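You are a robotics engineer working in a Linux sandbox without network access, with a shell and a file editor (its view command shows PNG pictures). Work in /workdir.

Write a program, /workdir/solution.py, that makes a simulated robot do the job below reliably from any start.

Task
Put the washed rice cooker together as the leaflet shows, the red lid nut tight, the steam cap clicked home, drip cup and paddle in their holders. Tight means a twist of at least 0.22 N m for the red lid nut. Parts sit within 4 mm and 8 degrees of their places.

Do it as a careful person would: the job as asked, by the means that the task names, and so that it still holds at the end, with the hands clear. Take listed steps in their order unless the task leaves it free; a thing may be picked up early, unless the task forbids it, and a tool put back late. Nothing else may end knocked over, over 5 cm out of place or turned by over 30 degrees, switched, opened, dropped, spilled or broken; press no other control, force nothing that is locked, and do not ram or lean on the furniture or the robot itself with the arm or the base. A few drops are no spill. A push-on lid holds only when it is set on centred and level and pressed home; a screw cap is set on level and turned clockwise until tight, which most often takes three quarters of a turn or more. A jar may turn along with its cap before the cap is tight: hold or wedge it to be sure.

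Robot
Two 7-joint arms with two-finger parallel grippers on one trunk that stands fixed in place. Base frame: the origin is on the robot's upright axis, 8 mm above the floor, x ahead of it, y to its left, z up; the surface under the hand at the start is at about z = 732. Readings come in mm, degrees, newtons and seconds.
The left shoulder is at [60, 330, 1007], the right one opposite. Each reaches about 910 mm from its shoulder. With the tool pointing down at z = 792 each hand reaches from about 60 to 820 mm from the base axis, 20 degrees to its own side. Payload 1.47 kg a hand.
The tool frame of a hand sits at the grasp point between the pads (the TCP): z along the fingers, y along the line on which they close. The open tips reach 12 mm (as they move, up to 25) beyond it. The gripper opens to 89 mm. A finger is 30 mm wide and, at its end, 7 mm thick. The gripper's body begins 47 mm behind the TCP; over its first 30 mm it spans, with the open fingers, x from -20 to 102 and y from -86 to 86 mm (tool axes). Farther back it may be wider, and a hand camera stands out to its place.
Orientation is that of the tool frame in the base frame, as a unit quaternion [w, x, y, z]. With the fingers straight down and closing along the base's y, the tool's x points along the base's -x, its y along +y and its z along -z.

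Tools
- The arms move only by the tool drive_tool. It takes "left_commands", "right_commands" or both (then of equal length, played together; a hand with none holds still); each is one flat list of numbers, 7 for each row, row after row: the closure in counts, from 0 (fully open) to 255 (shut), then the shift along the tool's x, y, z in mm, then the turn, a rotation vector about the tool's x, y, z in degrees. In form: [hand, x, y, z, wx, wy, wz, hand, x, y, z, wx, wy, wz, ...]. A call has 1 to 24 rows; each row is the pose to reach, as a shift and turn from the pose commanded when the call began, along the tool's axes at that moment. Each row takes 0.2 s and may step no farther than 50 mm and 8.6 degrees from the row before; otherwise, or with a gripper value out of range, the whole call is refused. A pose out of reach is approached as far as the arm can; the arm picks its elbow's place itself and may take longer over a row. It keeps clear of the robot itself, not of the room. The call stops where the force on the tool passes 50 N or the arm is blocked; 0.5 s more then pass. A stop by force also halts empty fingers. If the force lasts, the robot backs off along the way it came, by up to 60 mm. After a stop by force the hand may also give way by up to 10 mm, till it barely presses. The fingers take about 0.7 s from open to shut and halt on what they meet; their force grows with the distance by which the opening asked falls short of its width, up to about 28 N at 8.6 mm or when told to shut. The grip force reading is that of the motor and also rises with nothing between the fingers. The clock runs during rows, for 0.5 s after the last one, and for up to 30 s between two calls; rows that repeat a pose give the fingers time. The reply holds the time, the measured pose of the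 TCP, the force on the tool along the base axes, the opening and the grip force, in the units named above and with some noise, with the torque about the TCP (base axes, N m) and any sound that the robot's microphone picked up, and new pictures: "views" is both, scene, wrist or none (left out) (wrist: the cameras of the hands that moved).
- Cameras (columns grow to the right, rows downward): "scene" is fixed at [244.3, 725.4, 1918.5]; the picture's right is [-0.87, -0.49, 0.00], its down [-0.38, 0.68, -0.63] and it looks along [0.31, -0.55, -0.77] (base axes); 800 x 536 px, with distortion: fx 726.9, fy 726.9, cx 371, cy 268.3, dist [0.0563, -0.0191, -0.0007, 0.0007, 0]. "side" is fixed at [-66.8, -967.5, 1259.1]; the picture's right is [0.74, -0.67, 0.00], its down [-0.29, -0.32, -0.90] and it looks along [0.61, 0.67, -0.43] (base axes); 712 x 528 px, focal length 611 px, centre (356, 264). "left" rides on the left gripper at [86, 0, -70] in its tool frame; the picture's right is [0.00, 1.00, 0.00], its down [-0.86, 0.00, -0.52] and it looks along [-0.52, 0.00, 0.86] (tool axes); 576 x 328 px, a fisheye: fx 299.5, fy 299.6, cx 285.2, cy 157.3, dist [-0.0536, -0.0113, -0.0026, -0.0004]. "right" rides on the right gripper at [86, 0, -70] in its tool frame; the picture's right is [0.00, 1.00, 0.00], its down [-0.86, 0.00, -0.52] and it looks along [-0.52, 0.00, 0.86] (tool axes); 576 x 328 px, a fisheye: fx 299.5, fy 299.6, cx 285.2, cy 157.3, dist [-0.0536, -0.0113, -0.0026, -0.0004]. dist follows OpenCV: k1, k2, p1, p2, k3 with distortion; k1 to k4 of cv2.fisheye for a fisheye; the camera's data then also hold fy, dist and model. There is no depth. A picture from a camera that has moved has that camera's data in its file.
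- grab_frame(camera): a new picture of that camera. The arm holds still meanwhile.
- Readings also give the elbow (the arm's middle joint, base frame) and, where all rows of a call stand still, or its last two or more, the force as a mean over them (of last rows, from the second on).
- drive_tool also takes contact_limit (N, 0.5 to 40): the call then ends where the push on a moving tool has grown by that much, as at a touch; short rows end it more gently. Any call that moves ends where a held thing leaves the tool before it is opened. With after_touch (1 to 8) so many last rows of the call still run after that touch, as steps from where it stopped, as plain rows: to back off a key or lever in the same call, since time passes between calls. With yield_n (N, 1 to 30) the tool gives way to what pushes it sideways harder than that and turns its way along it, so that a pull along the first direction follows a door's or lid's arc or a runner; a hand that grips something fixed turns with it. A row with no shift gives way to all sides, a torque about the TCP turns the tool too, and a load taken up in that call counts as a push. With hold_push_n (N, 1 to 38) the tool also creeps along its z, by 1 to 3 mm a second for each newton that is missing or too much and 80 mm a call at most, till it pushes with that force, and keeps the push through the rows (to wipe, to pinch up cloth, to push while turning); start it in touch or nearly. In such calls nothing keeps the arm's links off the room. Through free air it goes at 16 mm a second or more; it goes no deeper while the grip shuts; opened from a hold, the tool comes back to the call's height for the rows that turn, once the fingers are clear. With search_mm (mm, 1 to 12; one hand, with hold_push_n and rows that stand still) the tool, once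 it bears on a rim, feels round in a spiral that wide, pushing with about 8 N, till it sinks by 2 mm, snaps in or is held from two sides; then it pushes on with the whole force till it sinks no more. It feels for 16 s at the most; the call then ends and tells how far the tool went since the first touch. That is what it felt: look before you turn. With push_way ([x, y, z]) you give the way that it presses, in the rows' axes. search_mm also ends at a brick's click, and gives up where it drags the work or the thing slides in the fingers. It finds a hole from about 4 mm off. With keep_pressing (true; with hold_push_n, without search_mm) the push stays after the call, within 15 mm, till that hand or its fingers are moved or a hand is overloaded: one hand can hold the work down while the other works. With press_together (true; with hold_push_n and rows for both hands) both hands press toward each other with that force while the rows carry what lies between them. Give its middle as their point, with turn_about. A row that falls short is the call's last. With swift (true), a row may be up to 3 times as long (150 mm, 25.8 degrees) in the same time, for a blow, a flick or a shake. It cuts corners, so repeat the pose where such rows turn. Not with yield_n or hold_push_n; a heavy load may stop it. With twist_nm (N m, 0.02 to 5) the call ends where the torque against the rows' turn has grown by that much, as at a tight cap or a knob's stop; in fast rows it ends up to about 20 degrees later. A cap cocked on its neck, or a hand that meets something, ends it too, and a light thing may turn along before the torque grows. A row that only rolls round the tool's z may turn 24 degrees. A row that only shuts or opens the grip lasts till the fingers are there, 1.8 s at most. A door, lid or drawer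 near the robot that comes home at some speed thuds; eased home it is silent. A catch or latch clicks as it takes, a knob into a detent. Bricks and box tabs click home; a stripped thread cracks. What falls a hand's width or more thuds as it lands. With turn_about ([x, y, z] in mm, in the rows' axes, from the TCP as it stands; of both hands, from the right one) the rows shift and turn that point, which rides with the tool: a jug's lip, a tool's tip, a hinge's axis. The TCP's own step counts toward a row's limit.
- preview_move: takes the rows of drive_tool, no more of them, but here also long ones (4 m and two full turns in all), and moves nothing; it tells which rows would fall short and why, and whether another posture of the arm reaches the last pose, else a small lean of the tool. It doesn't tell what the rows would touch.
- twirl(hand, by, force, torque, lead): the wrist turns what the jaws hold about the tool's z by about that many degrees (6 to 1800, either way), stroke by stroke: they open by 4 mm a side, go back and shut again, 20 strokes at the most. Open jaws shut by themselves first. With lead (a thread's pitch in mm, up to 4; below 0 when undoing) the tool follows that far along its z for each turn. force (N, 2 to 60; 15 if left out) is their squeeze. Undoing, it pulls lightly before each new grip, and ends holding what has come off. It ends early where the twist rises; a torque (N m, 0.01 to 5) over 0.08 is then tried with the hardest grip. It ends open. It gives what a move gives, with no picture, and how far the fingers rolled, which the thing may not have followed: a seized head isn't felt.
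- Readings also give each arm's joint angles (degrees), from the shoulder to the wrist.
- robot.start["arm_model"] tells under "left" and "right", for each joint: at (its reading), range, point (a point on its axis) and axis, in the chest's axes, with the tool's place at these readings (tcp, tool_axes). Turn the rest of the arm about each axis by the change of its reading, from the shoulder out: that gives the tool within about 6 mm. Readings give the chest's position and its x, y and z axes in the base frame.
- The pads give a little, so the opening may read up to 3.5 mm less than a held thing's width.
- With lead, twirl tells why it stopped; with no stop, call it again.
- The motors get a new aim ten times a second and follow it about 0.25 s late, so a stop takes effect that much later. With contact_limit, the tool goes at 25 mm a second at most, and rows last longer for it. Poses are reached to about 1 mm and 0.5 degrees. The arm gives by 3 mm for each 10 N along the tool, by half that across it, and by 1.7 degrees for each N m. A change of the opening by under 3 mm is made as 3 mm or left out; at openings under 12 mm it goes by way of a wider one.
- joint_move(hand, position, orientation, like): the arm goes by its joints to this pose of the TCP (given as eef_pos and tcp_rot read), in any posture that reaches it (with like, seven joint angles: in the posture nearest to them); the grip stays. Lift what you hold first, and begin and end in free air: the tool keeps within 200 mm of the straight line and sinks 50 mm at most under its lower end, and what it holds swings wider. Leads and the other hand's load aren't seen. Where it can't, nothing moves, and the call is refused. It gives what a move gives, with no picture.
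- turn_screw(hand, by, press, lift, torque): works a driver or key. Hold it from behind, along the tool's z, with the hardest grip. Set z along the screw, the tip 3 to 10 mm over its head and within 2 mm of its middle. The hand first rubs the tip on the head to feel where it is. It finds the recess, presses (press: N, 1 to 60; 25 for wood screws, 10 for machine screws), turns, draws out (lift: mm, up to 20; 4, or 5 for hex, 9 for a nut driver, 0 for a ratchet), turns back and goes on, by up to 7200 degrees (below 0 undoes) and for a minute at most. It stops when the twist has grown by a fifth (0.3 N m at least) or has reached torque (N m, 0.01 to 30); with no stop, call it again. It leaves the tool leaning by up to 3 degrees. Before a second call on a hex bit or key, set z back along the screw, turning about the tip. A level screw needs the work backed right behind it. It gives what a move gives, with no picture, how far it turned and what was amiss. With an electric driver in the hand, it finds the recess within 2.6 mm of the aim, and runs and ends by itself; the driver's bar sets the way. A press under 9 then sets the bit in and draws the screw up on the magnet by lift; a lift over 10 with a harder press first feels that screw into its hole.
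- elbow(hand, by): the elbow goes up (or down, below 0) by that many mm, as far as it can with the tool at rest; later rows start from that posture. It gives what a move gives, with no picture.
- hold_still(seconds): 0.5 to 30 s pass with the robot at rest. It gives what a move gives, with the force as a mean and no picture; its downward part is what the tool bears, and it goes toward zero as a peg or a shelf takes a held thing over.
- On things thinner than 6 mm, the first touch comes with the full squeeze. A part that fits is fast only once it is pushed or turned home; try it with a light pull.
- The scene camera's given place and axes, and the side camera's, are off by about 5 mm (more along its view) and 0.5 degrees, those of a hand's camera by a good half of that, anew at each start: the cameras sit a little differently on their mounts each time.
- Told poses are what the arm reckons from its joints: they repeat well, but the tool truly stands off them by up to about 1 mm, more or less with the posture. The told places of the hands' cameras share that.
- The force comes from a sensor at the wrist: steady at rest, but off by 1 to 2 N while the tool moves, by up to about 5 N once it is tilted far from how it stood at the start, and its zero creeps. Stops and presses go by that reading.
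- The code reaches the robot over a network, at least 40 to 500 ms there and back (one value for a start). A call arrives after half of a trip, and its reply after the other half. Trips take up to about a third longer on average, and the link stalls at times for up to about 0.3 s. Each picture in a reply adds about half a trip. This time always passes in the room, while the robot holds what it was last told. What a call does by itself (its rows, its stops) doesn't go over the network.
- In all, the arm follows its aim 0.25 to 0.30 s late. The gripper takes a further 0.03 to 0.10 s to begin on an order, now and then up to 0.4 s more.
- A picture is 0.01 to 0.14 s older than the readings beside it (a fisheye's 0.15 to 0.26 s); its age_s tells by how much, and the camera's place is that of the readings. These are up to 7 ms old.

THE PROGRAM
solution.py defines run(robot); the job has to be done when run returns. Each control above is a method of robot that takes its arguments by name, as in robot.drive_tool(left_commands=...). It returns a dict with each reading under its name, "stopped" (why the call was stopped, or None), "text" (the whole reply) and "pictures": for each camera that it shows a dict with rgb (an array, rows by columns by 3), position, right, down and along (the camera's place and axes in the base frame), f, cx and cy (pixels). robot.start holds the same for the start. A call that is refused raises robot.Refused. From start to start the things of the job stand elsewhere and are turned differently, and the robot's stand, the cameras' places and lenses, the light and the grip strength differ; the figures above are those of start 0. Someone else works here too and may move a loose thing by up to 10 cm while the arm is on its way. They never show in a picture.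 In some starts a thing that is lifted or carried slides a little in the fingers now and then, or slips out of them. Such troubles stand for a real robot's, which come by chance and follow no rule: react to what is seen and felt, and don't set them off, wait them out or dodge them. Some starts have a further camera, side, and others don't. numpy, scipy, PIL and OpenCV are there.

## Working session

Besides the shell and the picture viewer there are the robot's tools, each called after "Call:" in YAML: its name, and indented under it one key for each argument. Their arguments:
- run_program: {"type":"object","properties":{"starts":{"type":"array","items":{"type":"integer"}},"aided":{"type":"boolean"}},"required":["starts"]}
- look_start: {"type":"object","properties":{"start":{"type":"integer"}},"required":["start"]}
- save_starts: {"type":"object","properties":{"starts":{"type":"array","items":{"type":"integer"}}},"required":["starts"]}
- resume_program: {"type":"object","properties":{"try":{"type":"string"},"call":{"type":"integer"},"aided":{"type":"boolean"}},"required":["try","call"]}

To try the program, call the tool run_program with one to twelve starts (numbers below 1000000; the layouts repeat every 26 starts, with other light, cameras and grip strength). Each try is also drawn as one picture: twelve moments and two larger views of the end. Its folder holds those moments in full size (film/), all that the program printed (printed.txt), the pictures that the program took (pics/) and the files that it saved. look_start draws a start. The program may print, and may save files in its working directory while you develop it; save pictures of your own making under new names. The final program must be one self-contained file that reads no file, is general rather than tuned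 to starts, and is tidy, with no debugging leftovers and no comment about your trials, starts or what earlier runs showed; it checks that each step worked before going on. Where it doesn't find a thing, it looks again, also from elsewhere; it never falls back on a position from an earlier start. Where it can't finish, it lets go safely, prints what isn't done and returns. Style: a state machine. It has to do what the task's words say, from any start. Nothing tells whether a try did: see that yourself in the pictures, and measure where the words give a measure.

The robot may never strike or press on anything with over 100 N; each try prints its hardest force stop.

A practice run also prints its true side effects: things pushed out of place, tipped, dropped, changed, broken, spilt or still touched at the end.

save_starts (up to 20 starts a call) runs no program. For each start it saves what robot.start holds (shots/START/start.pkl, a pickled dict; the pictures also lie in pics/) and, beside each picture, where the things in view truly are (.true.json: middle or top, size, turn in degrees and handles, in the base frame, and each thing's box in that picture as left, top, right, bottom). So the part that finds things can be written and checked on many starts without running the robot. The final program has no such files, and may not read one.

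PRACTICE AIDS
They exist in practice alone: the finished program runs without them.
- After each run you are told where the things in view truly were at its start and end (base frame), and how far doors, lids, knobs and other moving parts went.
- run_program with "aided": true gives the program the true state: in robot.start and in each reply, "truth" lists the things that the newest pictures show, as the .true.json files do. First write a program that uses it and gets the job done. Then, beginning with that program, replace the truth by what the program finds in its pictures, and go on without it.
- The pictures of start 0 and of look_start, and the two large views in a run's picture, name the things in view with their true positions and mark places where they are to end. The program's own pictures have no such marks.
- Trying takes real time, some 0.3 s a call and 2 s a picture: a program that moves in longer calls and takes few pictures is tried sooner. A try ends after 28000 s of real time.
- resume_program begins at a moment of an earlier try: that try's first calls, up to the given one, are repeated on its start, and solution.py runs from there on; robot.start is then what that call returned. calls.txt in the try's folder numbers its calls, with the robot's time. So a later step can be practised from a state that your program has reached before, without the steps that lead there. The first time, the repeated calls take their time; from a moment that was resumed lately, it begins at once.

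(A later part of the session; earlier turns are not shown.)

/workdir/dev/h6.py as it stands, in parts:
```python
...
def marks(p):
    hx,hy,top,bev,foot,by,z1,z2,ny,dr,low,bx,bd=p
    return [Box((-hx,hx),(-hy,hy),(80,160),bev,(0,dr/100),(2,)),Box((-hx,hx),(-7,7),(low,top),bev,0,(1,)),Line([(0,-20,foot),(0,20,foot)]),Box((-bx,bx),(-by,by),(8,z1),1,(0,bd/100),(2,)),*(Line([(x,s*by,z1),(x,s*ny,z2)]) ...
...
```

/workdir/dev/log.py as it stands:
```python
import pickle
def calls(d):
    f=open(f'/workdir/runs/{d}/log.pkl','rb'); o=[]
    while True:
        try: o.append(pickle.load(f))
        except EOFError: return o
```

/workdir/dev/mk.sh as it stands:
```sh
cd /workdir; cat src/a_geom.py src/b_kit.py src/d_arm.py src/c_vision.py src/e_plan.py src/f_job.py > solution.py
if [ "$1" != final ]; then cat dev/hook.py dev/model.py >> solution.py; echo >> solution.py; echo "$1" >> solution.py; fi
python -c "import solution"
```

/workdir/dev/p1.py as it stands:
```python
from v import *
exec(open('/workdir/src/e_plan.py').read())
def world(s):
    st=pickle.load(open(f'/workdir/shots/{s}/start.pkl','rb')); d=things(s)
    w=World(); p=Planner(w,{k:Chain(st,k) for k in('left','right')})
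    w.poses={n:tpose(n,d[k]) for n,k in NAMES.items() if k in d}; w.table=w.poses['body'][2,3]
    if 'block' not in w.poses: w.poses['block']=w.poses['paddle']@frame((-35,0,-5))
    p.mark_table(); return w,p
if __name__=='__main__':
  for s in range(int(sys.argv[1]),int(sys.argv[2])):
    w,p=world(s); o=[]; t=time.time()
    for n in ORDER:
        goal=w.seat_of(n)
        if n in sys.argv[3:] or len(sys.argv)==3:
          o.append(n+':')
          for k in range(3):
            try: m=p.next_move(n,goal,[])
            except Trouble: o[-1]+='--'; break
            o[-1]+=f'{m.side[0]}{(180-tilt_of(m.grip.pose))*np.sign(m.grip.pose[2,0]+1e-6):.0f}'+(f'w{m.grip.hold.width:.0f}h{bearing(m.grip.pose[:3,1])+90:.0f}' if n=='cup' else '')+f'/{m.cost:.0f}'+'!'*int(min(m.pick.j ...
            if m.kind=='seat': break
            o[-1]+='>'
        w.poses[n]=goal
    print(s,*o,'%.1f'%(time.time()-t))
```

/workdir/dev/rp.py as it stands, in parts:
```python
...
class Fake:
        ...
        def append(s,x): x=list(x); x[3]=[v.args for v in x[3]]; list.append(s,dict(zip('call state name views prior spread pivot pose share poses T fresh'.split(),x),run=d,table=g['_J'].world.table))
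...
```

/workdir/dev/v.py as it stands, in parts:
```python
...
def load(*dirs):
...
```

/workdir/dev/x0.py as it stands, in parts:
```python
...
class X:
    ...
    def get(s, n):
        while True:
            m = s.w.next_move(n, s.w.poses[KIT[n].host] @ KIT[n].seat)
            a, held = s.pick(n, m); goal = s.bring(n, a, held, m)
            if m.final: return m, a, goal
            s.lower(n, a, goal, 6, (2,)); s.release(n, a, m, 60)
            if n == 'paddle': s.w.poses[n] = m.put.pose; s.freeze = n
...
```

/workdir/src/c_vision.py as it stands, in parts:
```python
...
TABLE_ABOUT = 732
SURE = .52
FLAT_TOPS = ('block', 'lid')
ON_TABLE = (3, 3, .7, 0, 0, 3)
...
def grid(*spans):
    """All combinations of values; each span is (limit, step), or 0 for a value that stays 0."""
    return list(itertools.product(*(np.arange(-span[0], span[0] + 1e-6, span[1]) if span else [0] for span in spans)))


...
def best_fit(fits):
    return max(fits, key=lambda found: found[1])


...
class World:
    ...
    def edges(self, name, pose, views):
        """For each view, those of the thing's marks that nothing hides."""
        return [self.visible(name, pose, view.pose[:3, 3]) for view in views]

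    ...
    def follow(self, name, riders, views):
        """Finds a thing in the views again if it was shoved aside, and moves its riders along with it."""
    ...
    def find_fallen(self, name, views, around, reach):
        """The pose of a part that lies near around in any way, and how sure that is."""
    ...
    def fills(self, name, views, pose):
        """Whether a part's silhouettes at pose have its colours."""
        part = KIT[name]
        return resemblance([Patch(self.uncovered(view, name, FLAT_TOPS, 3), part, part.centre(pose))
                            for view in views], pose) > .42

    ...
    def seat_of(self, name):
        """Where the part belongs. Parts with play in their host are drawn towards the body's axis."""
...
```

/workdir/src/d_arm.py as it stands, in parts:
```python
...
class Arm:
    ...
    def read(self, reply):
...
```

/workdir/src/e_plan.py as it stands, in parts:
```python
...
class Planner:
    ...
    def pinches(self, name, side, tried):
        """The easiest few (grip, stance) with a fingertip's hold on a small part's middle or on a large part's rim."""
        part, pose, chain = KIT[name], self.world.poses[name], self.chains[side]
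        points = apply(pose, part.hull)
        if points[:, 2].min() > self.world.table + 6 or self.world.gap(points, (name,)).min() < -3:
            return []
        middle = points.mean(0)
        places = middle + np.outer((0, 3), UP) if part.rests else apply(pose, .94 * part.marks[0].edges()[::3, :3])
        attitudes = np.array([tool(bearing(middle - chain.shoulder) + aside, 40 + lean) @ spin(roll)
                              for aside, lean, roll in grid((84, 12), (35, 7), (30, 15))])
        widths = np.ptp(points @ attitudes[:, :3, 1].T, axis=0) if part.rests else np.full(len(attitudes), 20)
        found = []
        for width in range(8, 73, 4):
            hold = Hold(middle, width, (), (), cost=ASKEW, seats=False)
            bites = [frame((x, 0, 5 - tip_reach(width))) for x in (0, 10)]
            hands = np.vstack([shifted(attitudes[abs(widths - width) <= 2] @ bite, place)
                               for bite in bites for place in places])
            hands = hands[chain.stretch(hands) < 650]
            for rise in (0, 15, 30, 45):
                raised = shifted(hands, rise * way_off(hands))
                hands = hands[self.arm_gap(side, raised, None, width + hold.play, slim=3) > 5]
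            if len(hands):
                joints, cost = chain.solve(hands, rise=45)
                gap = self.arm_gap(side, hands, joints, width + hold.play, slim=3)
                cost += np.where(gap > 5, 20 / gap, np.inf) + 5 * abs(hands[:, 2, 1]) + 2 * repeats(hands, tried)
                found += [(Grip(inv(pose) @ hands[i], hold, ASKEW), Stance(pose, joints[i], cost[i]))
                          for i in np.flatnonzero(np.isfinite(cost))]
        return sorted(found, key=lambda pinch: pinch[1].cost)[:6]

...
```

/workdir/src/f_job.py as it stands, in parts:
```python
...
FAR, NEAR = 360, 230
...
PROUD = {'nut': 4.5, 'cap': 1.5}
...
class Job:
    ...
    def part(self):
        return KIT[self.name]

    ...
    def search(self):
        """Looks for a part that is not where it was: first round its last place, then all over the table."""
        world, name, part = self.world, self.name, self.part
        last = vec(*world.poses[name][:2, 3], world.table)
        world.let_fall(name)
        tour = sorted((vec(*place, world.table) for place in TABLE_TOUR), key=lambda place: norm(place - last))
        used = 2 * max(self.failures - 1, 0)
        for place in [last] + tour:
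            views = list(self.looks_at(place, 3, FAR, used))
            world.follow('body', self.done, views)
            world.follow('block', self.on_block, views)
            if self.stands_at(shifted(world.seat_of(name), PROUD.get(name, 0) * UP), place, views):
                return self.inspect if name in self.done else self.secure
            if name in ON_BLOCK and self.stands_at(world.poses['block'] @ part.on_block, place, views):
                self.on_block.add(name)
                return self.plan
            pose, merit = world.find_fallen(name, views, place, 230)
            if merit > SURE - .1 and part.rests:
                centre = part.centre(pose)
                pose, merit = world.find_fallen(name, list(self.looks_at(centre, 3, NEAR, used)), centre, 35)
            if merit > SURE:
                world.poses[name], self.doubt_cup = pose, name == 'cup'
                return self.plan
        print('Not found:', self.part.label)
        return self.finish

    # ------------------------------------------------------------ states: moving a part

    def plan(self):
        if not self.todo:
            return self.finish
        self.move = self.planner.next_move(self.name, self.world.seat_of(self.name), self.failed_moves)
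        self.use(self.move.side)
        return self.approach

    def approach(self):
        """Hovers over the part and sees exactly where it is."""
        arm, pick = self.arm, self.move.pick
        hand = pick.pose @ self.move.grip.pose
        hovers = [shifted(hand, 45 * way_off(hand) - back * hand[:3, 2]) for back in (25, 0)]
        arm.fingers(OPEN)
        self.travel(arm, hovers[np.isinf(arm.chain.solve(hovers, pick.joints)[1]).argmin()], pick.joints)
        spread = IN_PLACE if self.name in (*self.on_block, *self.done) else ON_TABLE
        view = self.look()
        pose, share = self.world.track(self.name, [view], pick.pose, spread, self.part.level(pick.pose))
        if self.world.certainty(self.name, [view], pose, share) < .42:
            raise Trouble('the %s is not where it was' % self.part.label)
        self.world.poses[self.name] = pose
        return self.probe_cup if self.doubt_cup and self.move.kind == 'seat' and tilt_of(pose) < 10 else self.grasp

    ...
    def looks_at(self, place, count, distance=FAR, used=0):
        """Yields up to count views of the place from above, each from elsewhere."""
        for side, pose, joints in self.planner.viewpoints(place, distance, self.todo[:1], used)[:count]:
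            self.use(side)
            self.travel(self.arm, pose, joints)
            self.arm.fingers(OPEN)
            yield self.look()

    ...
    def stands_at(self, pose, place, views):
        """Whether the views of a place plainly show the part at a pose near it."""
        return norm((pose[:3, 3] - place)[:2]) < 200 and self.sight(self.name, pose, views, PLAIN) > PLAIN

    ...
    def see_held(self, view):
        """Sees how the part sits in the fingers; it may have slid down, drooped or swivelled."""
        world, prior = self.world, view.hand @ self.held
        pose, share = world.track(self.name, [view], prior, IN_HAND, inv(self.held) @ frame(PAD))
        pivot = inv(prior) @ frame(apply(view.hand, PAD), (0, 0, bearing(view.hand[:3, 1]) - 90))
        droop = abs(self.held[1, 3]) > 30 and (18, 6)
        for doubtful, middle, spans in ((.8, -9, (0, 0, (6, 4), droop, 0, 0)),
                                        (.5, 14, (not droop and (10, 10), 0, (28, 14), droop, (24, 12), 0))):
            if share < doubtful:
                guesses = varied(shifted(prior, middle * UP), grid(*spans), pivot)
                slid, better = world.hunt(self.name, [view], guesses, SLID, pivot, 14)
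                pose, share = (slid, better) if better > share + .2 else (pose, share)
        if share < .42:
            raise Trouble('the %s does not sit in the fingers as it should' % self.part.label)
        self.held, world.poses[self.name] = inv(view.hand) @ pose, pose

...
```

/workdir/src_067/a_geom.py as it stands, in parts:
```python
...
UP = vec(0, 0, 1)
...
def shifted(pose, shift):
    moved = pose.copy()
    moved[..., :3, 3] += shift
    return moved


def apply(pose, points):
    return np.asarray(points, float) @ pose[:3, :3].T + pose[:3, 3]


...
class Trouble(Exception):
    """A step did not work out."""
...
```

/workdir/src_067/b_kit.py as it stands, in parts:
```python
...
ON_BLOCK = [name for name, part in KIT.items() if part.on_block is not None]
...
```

```bash
cd /workdir/dev; cat p12.py; echo ------; cat p10.py; echo -----; cat p11.py; echo ----; cat pin187.py; nproc
```

```text
"""simulated drags on the failed poses"""
from p10 import *
for n in sys.argv[1:]:
    N,F=pickle.load(open('cache/fail_%s.pkl'%n,'rb')); o=[]; t=time.time(); ok=0
    if n=='pot': F=[(4,frame((889,94,747.5),(0,0,-34)))]+F
    if n=='cup': F=[(22,frame((921,-639,748),(0,0,147))@CUP_SIDE)]+F
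    for s,q in F:
        w,p,goal=case(s,n,q); c=KIT[n].centre(q); b=apply(inv(w.poses['body']),c); r='b%.0f/%.0f,r%.0f:'%(norm(b[:2]),bearing(b),min(norm((c-k.shoulder)[:2]) for k in p.chains.values()))
        for k in range(4):
            try: m=p.next_move(n,goal,[])
            except Trouble: r+='X'; break
            if m.kind!='drag': r+='ok'; ok+=1; break
            r+='d%.0f>'%norm(KIT[n].centre(m.put.pose)-KIT[n].centre(m.pick.pose)); w.poses[n]=m.put.pose
        o.append(r)
    print(n,'%d/%d'%(ok,len(F)),*o,'%.0fs each'%((time.time()-t)/len(F)),flush=True)
------
"""python p10.py new N parts | old parts : fallen poses without a plan"""
from p1 import *
import os
def case(s,n,pose):
    w,p=world(s)
    for m in ORDER[:ORDER.index(n)]: w.poses[m]=w.seat_of(m)
    w.poses[n]=pose; return w,p,w.seat_of(n)
def fails(s,n,pose):
    w,p,goal=case(s,n,pose)
    try: p.next_move(n,goal,[]); return None
    except Trouble:
        g=w.gap(apply(pose,KIT[n].hull),(n,)).min(); c=KIT[n].centre(pose); b=apply(inv(w.poses['body']),c)
        near=min((m for m in w.poses if m!=n),key=lambda m:w.gap(c[None],[k for k in w.poses if k!=m]).min())
        return '[%d t%.0f g%.0f %s b%.0f/%.0f r%.0f]'%(s,tilt_of(pose),g,near,norm(b[:2]),bearing(b),min(norm((c-k.shoulder)[:2]) for k in p.chains.values()))
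if __name__=='__main__':
  if sys.argv[1]=='new':
    N=int(sys.argv[2])
    for n in sys.argv[3:]:
        rng=np.random.default_rng(5); F=[]; o=[]; t=time.time()
        R=KIT[n].rests or [frame()]
        W={'pin':[0,.95,.05],'cup':[.1,.7,.15,.05],'nut':[.4,.2,.4],'cap':[0,.5,.05,.45],'weight':[.25,.55,.2]}.get(n,[1])
        for k in range(N):
            s=rng.integers(26); w,p=world(s); a=w.poses[n].copy()
            w,p,goal=case(s,n,a); rest=R[rng.choice(len(R),p=W)]
            while True:
                q=a[:3,3]+(goal-a)[:3,3]*max(rng.uniform(-.7,1),0)+rng.normal(0,70 if KIT[n].rests else 35,3); q[2]=w.table
                pose=frame(q,(0,0,rng.uniform(0,360) if KIT[n].rests else bearing(a[:3,0])+rng.normal(0,30)))@rest; w.poses[n]=pose
                if w.gap(apply(pose,KIT[n].hull),(n,)).min()>2 and 380<q[0]<1000: break
            f=fails(s,n,pose)
            if f: F.append((s,pose)); o.append(f)
        pickle.dump((N,F),open('cache/fail_%s.pkl'%n,'wb')); print(n,'%d/%d'%(len(o),N),*o[:9],'%.0fs'%(time.time()-t),flush=True)
  else:
    for n in sys.argv[2:]:
        N,F=pickle.load(open('cache/fail_%s.pkl'%n,'rb')); t=time.time(); o=[f for f in (fails(s,n,q) for s,q in F) if f]
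        print(n,'%d (was %d)/%d'%(len(o),len(F),N),*o[:9],'%.1fs each'%((time.time()-t)/max(len(F),1)),flush=True)
-----
"""which loose pinches would get at the failed poses"""
from p10 import *
import collections
def pinches(w,p,n,short,play,rolls,leans,rise):
    part,pose=KIT[n],w.poses[n]; pts=apply(pose,part.hull); c=(pts.min(0)+pts.max(0))/2; best=None
    for side,chain in p.chains.items():
        H=[];W=[]
        for hd in bearing(c-chain.shoulder)+np.arange(-90,91,10):
            q=apply(spin(-hd),pts-c); wd=np.ptp(q[:,1]); mid=(q[:,1].max()+q[:,1].min())/2
            if wd>76: continue
            for lean in leans:
              for roll in rolls:
                hand=tool(hd,lean)@spin(roll); tip=tip_reach(wd)
                bite=apply(hand,(-13*np.clip(lean/40,-1,1),0,tip-max(lean-50,0)*.35)); bite[2]=apply(hand,[(x,y,tip) for x in(-15,15) for y in(-wd/2-play/2-6,wd/2+play/2+6)])[:,2].min()
                H.append(shifted(hand,vec(*c[:2],w.table+2.5)+apply(spin(hd),(-short,mid,0))-bite)); W.append(round(wd/4)*4+play)
        H=np.array(H);W=np.array(W)
        if not len(H): continue
        j,st=chain.solve(H,rise=rise)
        for o in set(W[np.isfinite(st)]):
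            k=np.flatnonzero(np.isfinite(st)&(W==o))
            if (p.arm_gap(side,H[k],j[k],min(o,OPEN),(n,),slim=3)>1).any(): return True
    return False
for n in sys.argv[1:]:
    N,F=pickle.load(open('cache/fail_%s.pkl'%n,'rb')); R=collections.Counter()
    for s,q in F:
        w,p,goal=case(s,n,q)
        for k,a in dict(fine=(0,30,(0,),range(5,76,7),50),narrow=(0,12,(0,),range(5,76,7),50),short=(10,12,(0,),range(5,76,7),1),roll=(10,12,(0,-15,15,-30,30),range(5,76,7),1)).items(): R[k]+=pinches(w,p,n,*a)
    print(n,len(F),dict(R),flush=True)
----
from p10 import *
from log import calls
import json
C=calls('068_start187'); M={}; K={}
for side in('left','right'):
    P=[(C[i][2]['pictures'][side],hand_of(C[i-1][2],side)) for i in range(26) if C[i][0]=='grab_frame' and side in C[i][2]['pictures']]; M[side],_=camera_mount(P)
    K[side]=inv(P[0][1])@View(*P[0],OPEN,frame()).pose
def view(f):
    side=f[:-4].split('_')[-1]; d=json.load(open(f[:-4]+'.json')); d['rgb']=cv2.imread(f)[...,::-1]
    hand=View(d,frame(),None,frame()).pose@inv(K[side]); v=View(d,hand,OPEN,M[side]); v.rgb=d['rgb']; v.name=f[-12:-4]; return v
V=[view(f) for f in sorted(glob.glob('/workdir/runs/067_start187/pics/*.png'))[-6:]]; w,p,goal=case(5,'pin',frame((712,8,900)))
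T=[]
for vs,r in ((V[:3],230),(V[3:],35),(V,35)):
    q,m=w.find_fallen('pin',vs,vec(712,8,750),r); print('%.2f'%m,tilt_of(q),apply(q,(0,0,15)),bearing(q[:3,2]),q[2,:3],fails(5,'pin',q),[v.pose[:3,3].round() for v in vs][:3])
    T+=[zoom(v,apply(q,KIT['pin'].hull),200,'') for v in vs]
tile(T,6)
2
```

```bash
cd /workdir; bash dev/mk.sh "" ; cd dev; time python pin187.py; head -30 p1.py; cat ft.py | head -40
```

```text
0.61 82.99999973304973 [714.07   9.82 755.74] -85.14739744322517 [-0.99 -0.    0.12] None [array([ 767.,   -5., 1109.]), array([ 576.,  -28., 1083.]), array([ 665.,  159., 1083.])]
0.52 83.00000009137578 [713.3    8.51 755.97] -82.60262438871735 [-0.99  0.    0.12] None [array([625.,  26., 967.]), array([685.,  89., 972.]), array([632.,  43., 972.])]
0.56 82.99999964233326 [713.4    8.68 756.45] -83.07957377611021 [-0.99  0.    0.12] None [array([ 767.,   -5., 1109.]), array([ 576.,  -28., 1083.]), array([ 665.,  159., 1083.])]
from v import *
exec(open('/workdir/src/e_plan.py').read())
def world(s):
    st=pickle.load(open(f'/workdir/shots/{s}/start.pkl','rb')); d=things(s)
    w=World(); p=Planner(w,{k:Chain(st,k) for k in('left','right')})
    w.poses={n:tpose(n,d[k]) for n,k in NAMES.items() if k in d}; w.table=w.poses['body'][2,3]
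    if 'block' not in w.poses: w.poses['block']=w.poses['paddle']@frame((-35,0,-5))
    p.mark_table(); return w,p
if __name__=='__main__':
  for s in range(int(sys.argv[1]),int(sys.argv[2])):
    w,p=world(s); o=[]; t=time.time()
    for n in ORDER:
        goal=w.seat_of(n)
        if n in sys.argv[3:] or len(sys.argv)==3:
          o.append(n+':')
          for k in range(3):
            try: m=p.next_move(n,goal,[])
            except Trouble: o[-1]+='--'; break
            o[-1]+=f'{m.side[0]}{(180-tilt_of(m.grip.pose))*np.sign(m.grip.pose[2,0]+1e-6):.0f}'+(f'w{m.grip.hold.width:.0f}h{bearing(m.grip.pose[:3,1])+90:.0f}' if n=='cup' else '')+f'/{m.cost:.0f}'+'!'*int(min(m.pick.joints[5],m.put.joints[5])<10); w.poses[n]=m.put.pose
            if m.kind=='seat': break
            o[-1]+='>'
        w.poses[n]=goal
    print(s,*o,'%.1f'%(time.time()-t))
"""fallen-part finder on logged searches: python ft.py run ..."""
from v import *
from crops import views_of
import re
MID={'body':(-8.5,2.5,74.5),'plate':(9.5,0,26.5),'pot':(0,0,56),'insert':(0,0,31),'gasket':(0,0,7),'lid':(0,0,20),'nut':(0,0,12),'cap':(0,0,13),'pin':(0,0,15),'weight':(0,0,13),'paddle':(0,0,82.5),'cup':(0,0,24),'block':(0,0,21)}
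def cases(d):
    f=f'cache/ft_{d}.pkl'; txt=open(f'/workdir/runs/{d}/printed.txt').read()
    S=re.findall(r"== (\w+) \['(\w+)'\] call (\d+)",txt); spans=[(n,int(c),int(S[i+1][2]) if i+1<len(S) else 10**6) for i,(k,n,c) in enumerate(S) if k=='search']
    from log import calls
    T={SHORT[t['name']]:t for t in calls(d)[0][2]['truth'] if t['name'] in SHORT}; V=views_of(d); seen=set()
    for v in V: T.update(v.T); v.A=dict(T)
    for n,a,b in spans:
        vs=[v for v in V if a<int(v.name)<=b]
        for i in range(0,len(vs),3):
            g=vs[i:i+3]; T=g[-1].A; key=(n,tuple(T[n]['centre']),tuple((g[0].pose[:3,3]/20).round()))
            if key in seen or len(g)<2: continue
            seen.add(key); w=World(); w.table=T['body']['foot_top_z'][0]
            for m,t in T.items():
                if t['tilt']<10 and m!=n: w.poses[m]=frame((*t['centre'][:2],t['foot_top_z'][0]),(0,0,t['yaw']+90))@frame(-vec(*MID[m])*(1,1,0))
                elif m!=n: w.poses[m]=frame(t['centre'])@frame(-vec(*MID[m]))
            if 'block' not in w.poses:
                t=V[0].A['paddle']; w.poses['block']=frame((*t['centre'][:2],t['foot_top_z'][0]),(0,0,t['yaw']+90))@inv(KIT['paddle'].on_block)
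            ax=g[0].pose; around=ax[:3,3]+ax[:3,2]*(w.table+20-ax[2,3])/ax[2,2]
            yield n,g,w,around,T[n]
if __name__=='__main__':
    tiles=[]; only=[a for a in sys.argv[1:] if a in KIT]
    for d in sys.argv[1:]:
        if d in KIT: continue
        for n,g,w,around,t in cases(d.replace('_','_start')):
            if only and n not in only: continue
            t0=time.time(); p,m=w.find_fallen(n,g,around,230); vis=sum(n in v.T and bool(v.lookup(v.clear,v.project(vec(*t['centre'])))) for v in g)
            e=None if p is None else apply(p,MID[n])-t['centre']
            print(d,g[0].name,n,'vis',vis,'dist %d'%norm(g[0].pose[:3,3]-t['centre']),'m %.2f'%m,e,p is not None and 'tilt %d/%d sh %.2f'%(tilt_of(p),t['tilt'],w.track(n,g,p,IN_PLACE,KIT[n].level(p))[1]),'%.1fs'%(time.time()-t0),flush=True)
            if p is not None and m>.45:
                tiles+=[zoom(v,apply(p,w.edges(n,p,[v])[0][:,:3] if len(w.edges(n,p,[v])[0]) else KIT[n].hull),170,'%.2f'%m) for v in (g*2)[:3]]
    if tiles: tile(tiles[:54],9)
real	0m22.633s
user	0m29.214s
sys	0m0.221s
```

```bash
cd /workdir; python - <<'E'
import re
p='src/e_plan.py'; s=open(p).read()
old="""        places = middle + np.outer((0, 3), UP) if part.rests else apply(pose, .94 * part.marks[0].edges()[::3, :3])
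"""
new="""        places = middle + np.ptp(points, axis=0) * grid((.2, .2), (.2, .2), (.25, .25)) if part.rests \\
            else apply(pose, .94 * part.marks[0].edges()[::3, :3])
"""
assert old in s; s=s.replace(old,new); open(p,'w').write(s)
E
cd dev; python - <<'E'
import pickle
for n in 'pot pin nut cap weight cup paddle'.split():
    N,F=pickle.load(open('cache/fail_%s.pkl'%n,'rb')); print(n,N,len(F))
E
(timeout 550 python p12.py pin nut cap weight paddle > /tmp/a.txt 2>&1 &) ; timeout 550 python p12.py cup; cat /tmp/a.txt
```

```text
pot 120 17
pin 120 3
nut 100 3
cap 100 5
weight 100 4
cup 100 15
paddle 120 1
cup 0/16 b550/-59,r915:X b153/-39,r728:X b479/-57,r906:X b218/-22,r868:X b225/-26,r851:X b484/-54,r896:X b170/15,r813:X b576/-69,r906:X b166/-15,r798:X b501/-63,r905:X b353/-44,r896:X b363/-48,r895:X b310/-39,r889:X b446/-56,r916:X b522/-53,r932:X b537/-54,r912:X 7s each
pin 1/3 b397/95,r615:d90>ok b481/87,r682:X b124/50,r738:X 8s each
nut 0/3 b159/31,r815:X b147/56,r785:X b155/37,r765:X 6s each
```

```bash
sleep 45; cat /tmp/a.txt; cd /workdir; cat dev/hook.py; grep -vE "^      \." runs/067_start186/printed.txt | head -30; sed -n '100,150p' runs/067_start186/calls.txt | cut -c1-150
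```

```text
pin 1/3 b397/95,r615:d90>ok b481/87,r682:X b124/50,r738:X 8s each
nut 0/3 b159/31,r815:X b147/56,r785:X b155/37,r765:X 6s each
cap 4/5 b464/76,r659:d93>ok b146/88,r722:d127>ok b146/89,r633:d101>ok b460/93,r675:d45>ok b132/82,r696:X 20s each

# ================= dev hook
import pickle as _pk, time as _time, sys as _sys, traceback as _tb
np.set_printoptions(precision=1, suppress=True, linewidth=220)
_NAMES={'body':'rice cooker body','pot':'inner pot','insert':'steaming insert','gasket':'grey sealing gasket','plate':'steel pressure plate','lid':'cream lid shell','nut':'red lid nut','cap':'black steam cap','pin':'red float pin','weight':'pressure weight','paddle':'rice paddle','cup':'drip cup','block':'draining block'}
_SHORT={v:k for k,v in _NAMES.items()}
_MID={'body':(-8.5,2.5,74.5),'plate':(9.5,0,26.5),'pot':(0,0,56),'insert':(0,0,31),'gasket':(0,0,7),'lid':(0,0,20),'nut':(0,0,12),'cap':(0,0,13),'pin':(0,0,15),'weight':(0,0,13),'paddle':(0,0,82.5),'cup':(0,0,24),'block':(0,0,21)}
class _Rec:
    def __init__(s, robot, save=True):
        s.r=robot; s.Refused=robot.Refused; s.start=robot.start; s.n=0; s.T={}; s.t=0; s.fresh=set()
        s.f=open('log.pkl','wb') if save else None; s.dump(('start',{},dict(robot.start))); s.truth(robot.start)
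    def dump(s,x):
        if s.f: _pk.dump(x,s.f); s.f.flush()
    def truth(s,r):
        if 'truth' in r and r.get('pictures'):
            s.fresh={_SHORT.get(t['name']) for t in r['truth']}; s.T.update({_SHORT[t['name']]:t for t in r['truth'] if t['name'] in _SHORT})
    def __getattr__(s,k):
        def f(**kw):
            try: r=getattr(s.r,k)(**kw)
            except s.Refused as e: s.dump((k,kw,str(e))); print('    REFUSED',k,str(e)[:150]); raise
            s.n+=1; s.dump((k,kw,dict(r))); s.truth(r); s.t=r.get('time',s.t)
            side=kw.get('hand') or ('left' if 'left_commands' in kw else 'right')
            if k in('drive_tool','joint_move'):
                o={a:b for a,b in kw.items() if a in('contact_limit','twist_nm','yield_n','hold_push_n')}
                c=kw.get(side+'_commands')
                print('      .%d'%s.n,side[0],np.array(c[-7:]) if c else 'J %s'%np.round(r[side+'_joint angles']).astype(int),o or '',np.array(r[side+'_eef_pos']),'F',np.array(r[side+'_contact_force']),'T%.2f'%r[side+'_wrist_torque'][2],'w',r[side+'_width'],(r['stopped'] or '')[:70],*[l for l in r['text'].splitlines() if 'heard' in l])
            return r
        return f
def _err(n,pose):
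    t=_R.T.get(n)
    if t is None or pose is None: return '-' if pose is None else '@%s'%pose[:3,3]
    per=360/len(KIT[n].turns); e=apply(pose,_MID[n])-t['centre']
    return 'err %s yaw %.1f tilt %.1f/%d%s'%(e,((bearing(pose[:3,0])-t['yaw']-90+per/2)%per-per/2)*(per>20),tilt_of(pose),t['tilt'],'' if n in _R.fresh else ' stale')
def _patch():
    tr,fi=World.track,World.find
    def track(s,n,views,prior,spread,pivot=frame()):
        p,sh=tr(s,n,views,prior,spread,pivot); d=inv(prior@pivot)@p@pivot
        print('   track',_sys._getframe(1).f_code.co_name,n,'%.2f'%sh,'d',d[:3,3],turn_of(d),_err(n,p),'| prior',_err(n,prior)); _LOG.append((_R.n,_sys._getframe(1).f_code.co_name,n,views,prior,spread,pivot,p,sh,dict(s.poses),dict(_R.T),set(_R.fresh))) if _KEEP else 0
        return p,sh
    def find(s,n,*a,**k):
        p,m=fi(s,n,*a,**k); (m>0) and print('   find',n,'%.2f'%m,_err(n,p)); return p,m
    fp,hu=World.find_propped,World.hunt
    def find_propped(s,n,*a,**k):
        p,m=fp(s,n,*a,**k); print('   find',n,'%.2f'%m,_err(n,p),'propped'); return p,m
    def hunt(s,n,*a,**k):
        p,m=hu(s,n,*a,**k); (_sys._getframe(1).f_code.co_name in('see_held','follow','sight')) and print('   hunt',n,'%.2f'%m,_err(n,p)); return p,m
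    World.find_propped,World.hunt=find_propped,hunt
    World.track,World.find=track,find
    import inspect
    for k in _STATES:
        def wrap_(k,f):
            def g(s,*a):
                print('==',k,s.todo[:1],'call',_R.n,'t %.0f'%_R.t,'cpu %.0f'%_time.process_time())
                n0=s.todo[0] if s.todo else None; r=f(s,*a)
                if k=='inspect':
                    q=inv(s.world.poses['body'])@s.world.poses[n0]; T=_R.T; B=frame(T['body']['centre'],(0,0,T['body']['yaw']+90))@frame(-vec(*_MID['body'])) if T else None
                    print('   INSP',n0,'est',apply(q,_MID[n0])[:2],'tilt %.1f'%tilt_of(q),'true',T and apply(inv(B),T[n0]['centre'])[:2],T and T[n0]['tilt'])
                if k=='plan' and s.todo and s.move: m=s.move; print('   move',m.side,m.kind,'w',m.grip.hold.width,'lean %.0f'%((180-tilt_of(m.grip.pose))*np.sign(m.grip.pose[2,0]+1e-6)),'cost %.1f'%m.cost,m.pick.joints.round(),m.put.joints.round())
                return r
            return g
        if hasattr(Job,k): setattr(Job,k,wrap_(k,getattr(Job,k)))
_STATES='survey take_nut advance look_again plan approach search grasp carry set_down align lower tighten run_down centre click press release check inspect recover put_back give_up finish recentre press_cap leave_nut put_aside turn_cup probe_cup poise'.split()
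def _inject():
    rng=np.random.default_rng(int(_R.start['left_eef_pos'][0]*10)+_SEED); carry=Job.carry; left=dict(_DROP)
    def c(s):
        mode=left.pop(s.name,None); arm=s.arm
        if mode=='tumble':
            p=(arm.pose@s.held)[:3,3]; sp=min(s.planner.free_spots(s.name),key=lambda q:norm(q[:3,3]-arm.chain.shoulder-(560,0,-270)))[:3,3]
            for k in range(60):
                h=shifted(tool(bearing(sp-arm.chain.shoulder)+rng.uniform(-80,80),rng.uniform(40,75))@spin(rng.choice([-1,1])*rng.uniform(90,170)),sp+(0,0,55+k))
                j,st=arm.chain.solve([h])
                if np.isfinite(st[0]) and s.planner.arm_gap(arm.side,h[None],j,70,(s.name,))[0]>12: break
            s.travel(arm,h); arm.fingers(70); arm.fingers(0); s.check_hold()
        if mode=='slip':
            ferry,swing=arm.ferry,arm.swing
            def f(a,b,**o):
                if norm((a[0]-b[0])[:2,3])<100: return ferry(a,b,**o)
                del arm.ferry; t=rng.uniform(.1,1); print('   INJECT at %.2f'%t)
                P,J=arm.chain.between(a,b,np.array([t])); ferry(a,(P[0],J[0])); arm.fingers(arm.width+12); arm.fingers(0); s.check_hold()
            arm.ferry=f
        return carry(s)
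    Job.carry=c; fin=Job.finish
    def f(s):
        if _DROP and _SKIP and len(s.todo)>1: print('Not done: SKIP',s.todo.pop(0)); s.failures=0; s.failed_moves=[]; return s.plan
        return fin(s)
    Job.finish=f
_KNOWN=None; _DOUBT=False; _SKIP=False; _DROP={}; _SEED=0; _PRE=False
_LOG=[]; _KEEP=False; _ONLY=None
def run(robot, save=True):
    global _R,_J
    if 'arm_model' not in robot.start: robot.start.update(ARM_MODEL)
    _R=_Rec(robot,save); _inject(); _patch(); _J=Job(_R)
    if _ONLY: _J.todo=list(_ONLY)
    _J.doubt_cup=_DOUBT
    if _PRE:
        for a in _J.arms.values(): a.closure=1; a.fingers(OPEN)
        def stock(views):
            w=_J.world; w.table=_R.T['body']['foot_top_z'][0]; _R.grab_frame(camera='scene')
            for n,t in _R.T.items(): w.poses[n]=frame((*t['centre'][:2],t['foot_top_z'][0]),(0,0,t['yaw']+90))@frame(-vec(*_MID[n])*(1,1,0))
            if 'block' not in w.poses: w.poses['block']=w.poses['paddle']@inv(KIT['paddle'].on_block)
            _J.done=ORDER[:ORDER.index(_ONLY[0])]
            for n in _J.done: w.poses.setdefault(n,w.seat_of(n))
        def stock2(views):
            w=_J.world; w.table=_KNOWN.pop('table')
            for n,(x,y,yaw) in _KNOWN.items(): w.poses[n]=frame((x,y,w.table),(0,0,yaw+90))@frame(-vec(*_MID[n])*(1,1,0))
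            _J.done=ORDER[:ORDER.index(_ONLY[0])]
            for n in _J.done: w.poses.setdefault(n,w.seat_of(n))
            w.set_block(w.poses['block'],[n for n in ON_BLOCK if n not in w.poses])
        _J.world.take_stock=stock2 if _KNOWN else stock
        def area(): _J.planner.area=np.float32([(450,-650),(880,-650),(880,400),(450,400)])
        _J.planner.mark_table=area
    try: _J.run()
    except Exception: print(_tb.format_exc())
    o=[]
    if _R.T:
        _R.grab_frame(camera='scene'); T=_R.T
        def seat(n): return frame() if n=='body' else seat(KIT[n].host)@KIT[n].seat
        B=frame(T['body']['centre'],(0,0,T['body']['yaw']+90))@frame(-vec(*_MID['body'])); B[2,3]=T['body']['foot_top_z'][0]
        for n in [n for n in ORDER if n in T]:
            e=norm(apply(inv(B),T[n]['centre'])-apply(seat(n),_MID[n]))
            if e>2.9 or T[n]['tilt']>3: o.append('%s %.1f/%d'%(n,e,T[n]['tilt']))
    print('END',_J.todo[:1],'t%.0f'%_R.t,*o)
    if save: print(' '*2600)
Trouble: the left arm was stopped on its way: stopped in row 8 (left hand): the held thing left the tool; the commanded pose is now the measured one
Trouble: no grip found for the inner pot
Trouble: no grip found for the inner pot
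Trouble: no grip found for the inner pot
Trouble: no grip found for the inner pot
Trouble: no grip found for the inner pot
Trouble: no grip found for the inner pot
Trouble: no grip found for the inner pot
Not done: inner pot, steaming insert, sealing gasket, pressure plate, lid shell, red lid nut, steam cap, float pin, pressure weight, rice paddle, drip cup
100 159.0 s grab_frame
101 160.9 s joint_move
102 163.4 s joint_move
103 165.9 s joint_move
104 167.6 s joint_move
105 168.6 s hold_still
106 168.7 s grab_frame
107 171.4 s joint_move
108 172.5 s hold_still
109 172.5 s grab_frame
110 176.2 s drive_tool
111 179.0 s joint_move
112 180.1 s hold_still
113 180.1 s grab_frame
114 181.2 s joint_move
115 183.7 s joint_move
116 187.0 s joint_move
117 188.6 s joint_move
118 189.7 s hold_still
119 189.7 s grab_frame
120 193.3 s joint_move
121 194.4 s hold_still
122 194.4 s grab_frame
123 198.0 s drive_tool
124 200.8 s joint_move
125 201.8 s hold_still
126 201.8 s grab_frame
127 203.7 s joint_move
128 207.0 s joint_move
129 209.5 s joint_move
130 211.1 s joint_move
131 212.2 s hold_still
132 212.2 s grab_frame
133 215.8 s joint_move
134 216.8 s hold_still
135 216.8 s grab_frame
136 220.5 s drive_tool
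137 222.9 s joint_move
```

```bash
cd /workdir; cat /tmp/a.txt | tail -2; python - <<'E'
p='src/f_job.py'; s=open(p).read()
old=s[s.index("        used = 2 * max(self.failures - 1, 0)"):s.index("    # ------------------------------------------------------------ states: moving a part")]
new='''        used, sightings = 2 * max(self.failures - 1, 0), []
        for place in [last] + tour:
            views = list(self.looks_at(place, 3, FAR, used))
            world.follow('body', self.done, views)
            world.follow('block', self.on_block, views)
            if self.stands_at(shifted(world.seat_of(name), PROUD.get(name, 0) * UP), place, views):
                return self.inspect if name in self.done else self.secure
            if name in ON_BLOCK and self.stands_at(world.poses['block'] @ part.on_block, place, views):
                self.on_block.add(name)
                return self.plan
            pose, merit = world.find_fallen(name, views, place, 230)
            if merit > LIKELY and part.rests:
                centre = part.centre(pose)
                pose, merit = world.find_fallen(name, list(self.looks_at(centre, 3, NEAR, used)), centre, 35)
            sightings.append((pose, merit))
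            if merit > SURE:
                break
        pose, merit = best_fit(sightings)
        if merit < LIKELY:
            print('Not found:', part.label)
            return self.finish
        world.poses[name], self.doubt_cup = pose, name == 'cup'
        return self.plan

'''
s=s.replace(old,new)
s=s.replace("pose, share) < .42:\n            raise Trouble('the %s is not where it was'","pose, share) < LIKELY:\n            raise Trouble('the %s is not where it was'")
s=s.replace("        if share < .42:\n","        if share < LIKELY:\n")
open(p,'w').write(s)
p='src/c_vision.py'; s=open(p).read()
s=s.replace("SURE = .52\n","LIKELY, SURE = .42, .52\n").replace("pose) > .42","pose) > LIKELY")
open(p,'w').write(s)
E
grep -n "LIKELY\|\.42" src/*.py; bash dev/mk.sh "_PRE=True; _ONLY=ORDER[:1]"
```

```text
weight 0/4 b146/51,r758:X b490/63,r914:X b196/31,r833:X b132/74,r702:X 5s each
paddle 0/1 b181/44,r803:X 2s each
src/c_vision.py:4:LIKELY, SURE = .42, .52
src/c_vision.py:416:                            for view in views], pose) > LIKELY
src/f_job.py:102:            if merit > LIKELY and part.rests:
src/f_job.py:109:        if merit < LIKELY:
src/f_job.py:134:        if self.world.certainty(self.name, [view], pose, share) < LIKELY:
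src/f_job.py:498:        if share < LIKELY:
```

Call:
resume_program:
  try: "067_start186"
  call: 137
  aided: true

```text
start 186: the program ran to its end; ended at 358 s after 88 calls; force stops 0; side effects: none; picture: runs/069_start186/film.png
truly, at the start (base frame, mm): rice cooker body middle [669.0, -234.0, 822.0], turned -102.0 degrees; inner pot middle [872.0, 48.0, 803.0], turned -102.0 degrees; steaming insert middle [557.0, 38.0, 778.0], turned -105.0 degrees; grey sealing gasket middle [515.0, -482.0, 754.0], turned -94.0 degrees; steel pressure plate middle [766.0, -507.0, 774.0], turned -100.0 degrees; cream lid shell middle [558.0, -703.0, 767.0], turned -104.0 degrees; pressure weight middle [691.0, 68.0, 760.0], turned -85.0 degrees; red float pin middle [623.0, 279.0, 767.0], turned -108.0 degrees; drip cup middle [700.0, -688.0, 771.0], turned -78.0 degrees; rice paddle middle [686.0, 233.0, 835.0], turned -108.0 degrees; red lid nut middle [529.0, 174.0, 759.0], turned -109.0 degrees; black steam cap middle [614.0, 235.0, 770.0], turned -108.0 degrees
truly, at the end (base frame, mm): rice cooker body middle [669.0, -234.0, 822.0], turned -102.0 degrees; inner pot middle [678.0, -239.0, 838.0], turned -102.0 degrees; steaming insert middle [557.0, 38.0, 778.0], turned -105.0 degrees; grey sealing gasket middle [515.0, -482.0, 754.0], turned -94.0 degrees; steel pressure plate middle [766.0, -507.0, 774.0], turned -100.0 degrees; cream lid shell middle [558.0, -703.0, 767.0], turned -104.0 degrees; pressure weight middle [691.0, 68.0, 760.0], turned -85.0 degrees; red float pin middle [623.0, 279.0, 767.0], turned -108.0 degrees; drip cup middle [700.0, -688.0, 771.0], turned -78.0 degrees; rice paddle middle [686.0, 233.0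, 835.0], turned -108.0 degrees; red lid nut middle [529.0, 174.0, 759.0], turned -109.0 degrees; black steam cap middle [614.0, 235.0, 770.0], turned -108.0 degrees
```

```bash
cd /workdir; grep -vE "^      \." runs/069_start186/printed.txt | cut -c1-200 | head -60; awk '/== grasp/{c++} c==1' runs/069_start186/printed.txt | head -24 | cut -c1-220
```

```text
== survey ['pot'] call 2 t 224 cpu 1
== look_again ['pot'] call 27 t 249 cpu 2
== plan ['pot'] call 27 t 249 cpu 2
   move left drag w 20 lean 40 cost 46.7 [ 17.  52.   2.  73.  35.  21. -66.] [ 19.  43.  -2.  93.   8.   5. -21.]
== approach ['pot'] call 28 t 261 cpu 12
   track approach pot 0.95 d [-0.4  0.1 -0.2] [-0.   0.  -0.3] err [-0.4  0.1 -0.2] yaw -0.3 tilt 0.0/0 | prior err [0. 0. 0.] yaw 0.0 tilt 0.0/0
== grasp ['pot'] call 31 t 264 cpu 12
== search ['pot'] call 43 t 282 cpu 12
   find pot 0.92 err [0.6 0.3 1. ] yaw -0.3 tilt 0.0/0
== plan ['pot'] call 56 t 300 cpu 13
   move right seat w 12 lean 50 cost 12.2 [ 30.  58.  -3.  63. -55.  23.  74.] [  -2.   13.   -2.  121. -123.    7.  128.]
== approach ['pot'] call 57 t 304 cpu 15
   track approach pot 0.96 d [-0.4 -0.2 -0.8] [-0.   0.  -0.1] err [0.2 0.1 0.1] yaw -0.4 tilt 0.0/0 | prior err [0.6 0.3 1. ] yaw -0.3 tilt 0.0/0
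== grasp ['pot'] call 61 t 309 cpu 15
== carry ['pot'] call 70 t 328 cpu 15
== align ['pot'] call 73 t 336 cpu 15
   track see_held pot 0.92 d [-0.7 -0.1  0.1] [-0.9  0.5 -0.3] err [-1.   0.5 -0.2] yaw -0.3 tilt 12.7/13 | prior err [-1.7  1.8  1.7] yaw 0.0 tilt 11.9/13
== lower ['pot'] call 75 t 337 cpu 15
== release ['pot'] call 82 t 350 cpu 15
== check ['pot'] call 84 t 354 cpu 15
   track sight body 1.00 d [-0.3 -0.1 -0.3] [0. 0. 0.] err [-0.3 -0.  -0.8] yaw 0.0 tilt 0.0/0 | prior err [ 0.   0.  -0.5] yaw 0.0 tilt 0.0/0
   track sight pot 0.94 d [-0.8  0.1 -0.1] [-0.  -0.   0.1] err [-0.4  0.5 -0.1] yaw 0.1 tilt 0.0/0 | prior err [-1.2  0.8  0. ] yaw 0.0 tilt 0.0/0
== advance ['pot'] call 86 t 355 cpu 15
The inner pot is in place.
== plan [] call 86 t 355 cpu 15
== finish [] call 86 t 355 cpu 15
END [] t358 insert 303.6/0 gasket 317.4/0 plate 307.4/0 lid 499.7/0 nut 467.6/0 cap 549.1/0 pin 494.9/0 weight 360.7/0 paddle 600.0/1 cup 577.2/0
                                                                                                                                                                                                        
== grasp ['pot'] call 31 t 264 cpu 12
      .32 l [157.   0.  -0.   0.   0.   0.   0.]  [788.4  70.9 919.9] F [-0.2  0.1  0.3] T-0.01 w 34.4 
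      .33 l [157.   -8.9   0.1  34.8  -0.2   0.    0.2]  [802.4  62.6 888.3] F [-0.6  0.1  0.4] T0.01 w 34.4 
      .34 l [157.    0.    0.6   0.1   0.   -0.    0. ]  [801.2  61.2 888.2] F [-0.5  0.   0.5] T0.02 w 34.4 
      .35 l [157.   -0.2  -0.6   0.    0.   -0.    0. ]  [802.2  62.7 887.9] F [-0.3  0.1  0.4] T0.00 w 34.4 
      .36 l [157.    0.2   0.3  -0.    0.   -0.    0. ]  [802.3  61.3 888. ] F [-0.4  0.1  0.4] T0.01 w 34.4 
      .37 l [157.   -0.3  -0.1  -0.3   0.    0.    0. ]  [801.3  62.5 888.3] F [-0.1  0.   0.4] T0.00 w 34.4 
      .38 l [157.    0.2  -0.1   0.3   0.   -0.    0. ]  [801.7  61.9 887.5] F [-0.9 -0.1  0.5] T0.05 w 34.4 
      .39 l [157.  -19.8   0.   24.4  -0.   -0.   -0. ] {'contact_limit': 4} [806.1  65.3 857.5] F [-0.3 -0.2  0.5] T0.02 w 34.4 
      .40 l [255.   0.   0.   0.   0.  -0.   0.]  [806.5  64.7 859.9] F [ 0.8 -0.6  3.2] T0.00 w 12.8 
      .41 l [255.  -45.9 -17.1 -40.4  15.1  -3.6 -18.4] {'contact_limit': 12} [781.3 124.1 862.5] F [ 0.1 -0.5 -1.2] T-0.07 w 12.4 
      .42 l [157.  -0.  -0.   0.   0.  -0.  -0.]  [780.9 123.2 862.6] F [-0.1 -0.1  0.1] T0.00 w 34.0 
      .43 l [157.   30.5   0.2 -37.1   0.   -0.   -0. ]  [777.2 116.6 909.7] F [-0.3  0.1 -0.3] T-0.02 w 34.0 
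== search ['pot'] call 43 t 282 cpu 12
      .44 l J [ 32  35 -17  91  24  16 -31]  [776.8 115.2 949.5] F [-0.1  0.1  0.3] T-0.03 w 34.0 
      .45 l J [ 33  34 -11  88 -19  34  35]  [723.2  79.  913.9] F [ 0.  -0.2  0.3] T0.00 w 34.0 
      .46 l J [ 32  34  -2  86 -65  53 103]  [730.3 106.3 967.4] F [ 0.1 -0.4  0.5] T0.04 w 34.0 
      .47 l [ 0.  0.  0.  0.  0. -0. -0.]  [730.2 106.4 967.2] F [ 0.1 -0.6  0.2] T0.06 w 88.8 
      .50 l J [-12  28   3  74  56  62 -86]  [ 765.6  298.9 1107.4] F [-0.8  0.1  0.7] T0.06 w 88.4 
      .51 l J [ -11   34    3   86   65   53 -103]  [765.7 298.6 966.6] F [-0.7  0.4  0.7] T0.02 w 88.4 
      .54 l J [10 27  0 92  0 23  0]  [777.7 197.4 998.3] F [-0.3  0.5  0.3] T-0.05 w 88.4 
   find pot 0.92 err [0.6 0.3 1. ] yaw -0.3 tilt 0.0/0
== plan ['pot'] call 56 t 300 cpu 13
      .57 l J [-20 -39   0 139   0  60  -1]  [ 399.6  460.4 1079.3] F [0.  0.3 0.1] T-0.03 w 88.4 
```

```bash
cd /workdir; bash dev/mk.sh "_PRE=True; _ONLY=ORDER[7:8]"
```

```text
(no output)
```

Call:
resume_program:
  try: "067_start187"
  call: 493
  aided: true

```text
start 187: the program ran to its end; ended at 1250 s after 261 calls; force stops 0; side effects: none; picture: runs/070_start187/film.png
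truly, at the start (base frame, mm): rice cooker body middle [675.0, -161.0, 824.0], turned -90.0 degrees; inner pot middle [814.0, 119.0, 806.0], turned -81.0 degrees; steaming insert middle [544.0, 81.0, 781.0], turned -86.0 degrees; grey sealing gasket middle [554.0, -417.0, 757.0], turned -98.0 degrees; steel pressure plate middle [798.0, -425.0, 776.0], turned -92.0 degrees; cream lid shell middle [617.0, -639.0, 770.0], turned -85.0 degrees; pressure weight middle [634.0, 212.0, 763.0], turned -79.0 degrees; red float pin middle [554.0, 346.0, 770.0], turned -101.0 degrees; drip cup middle [820.0, -550.0, 774.0], turned -77.0 degrees; rice paddle middle [621.0, 307.0, 837.0], turned -101.0 degrees; red lid nut middle [504.0, 208.0, 762.0], turned -81.0 degrees; black steam cap middle [550.0, 301.0, 773.0], turned -101.0 degrees; draining block middle [588.0, 314.0, 771.0], turned -101.0 degrees
truly, at the end (base frame, mm): rice cooker body middle [675.0, -161.0, 824.0], turned -90.0 degrees; inner pot middle [685.0, -162.0, 841.0], turned -90.0 degrees; steaming insert middle [684.0, -162.0, 820.0], turned -104.0 degrees; grey sealing gasket middle [684.0, -162.0, 880.0], turned -68.0 degrees; steel pressure plate middle [693.0, -162.0, 907.0], turned -92.0 degrees; cream lid shell middle [684.0, -161.0, 910.0], turned -92.0 degrees; pressure weight middle [634.0, 212.0, 763.0], turned -79.0 degrees; red float pin middle [699.0, -111.0, 909.0], turned -47.0 degrees; drip cup middle [820.0, -550.0, 774.0], turned -77.0 degrees; rice paddle middle [631.0, 350.0, 784.0], turned 78.0 degrees; red lid nut middle [683.0, -161.0, 926.0], turned -122.0 degrees; black steam cap middle [694.0, -214.0, 915.0], turned 163.0 degrees; draining block middle [588.0, 314.0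, 771.0], turned -102.0 degrees
```

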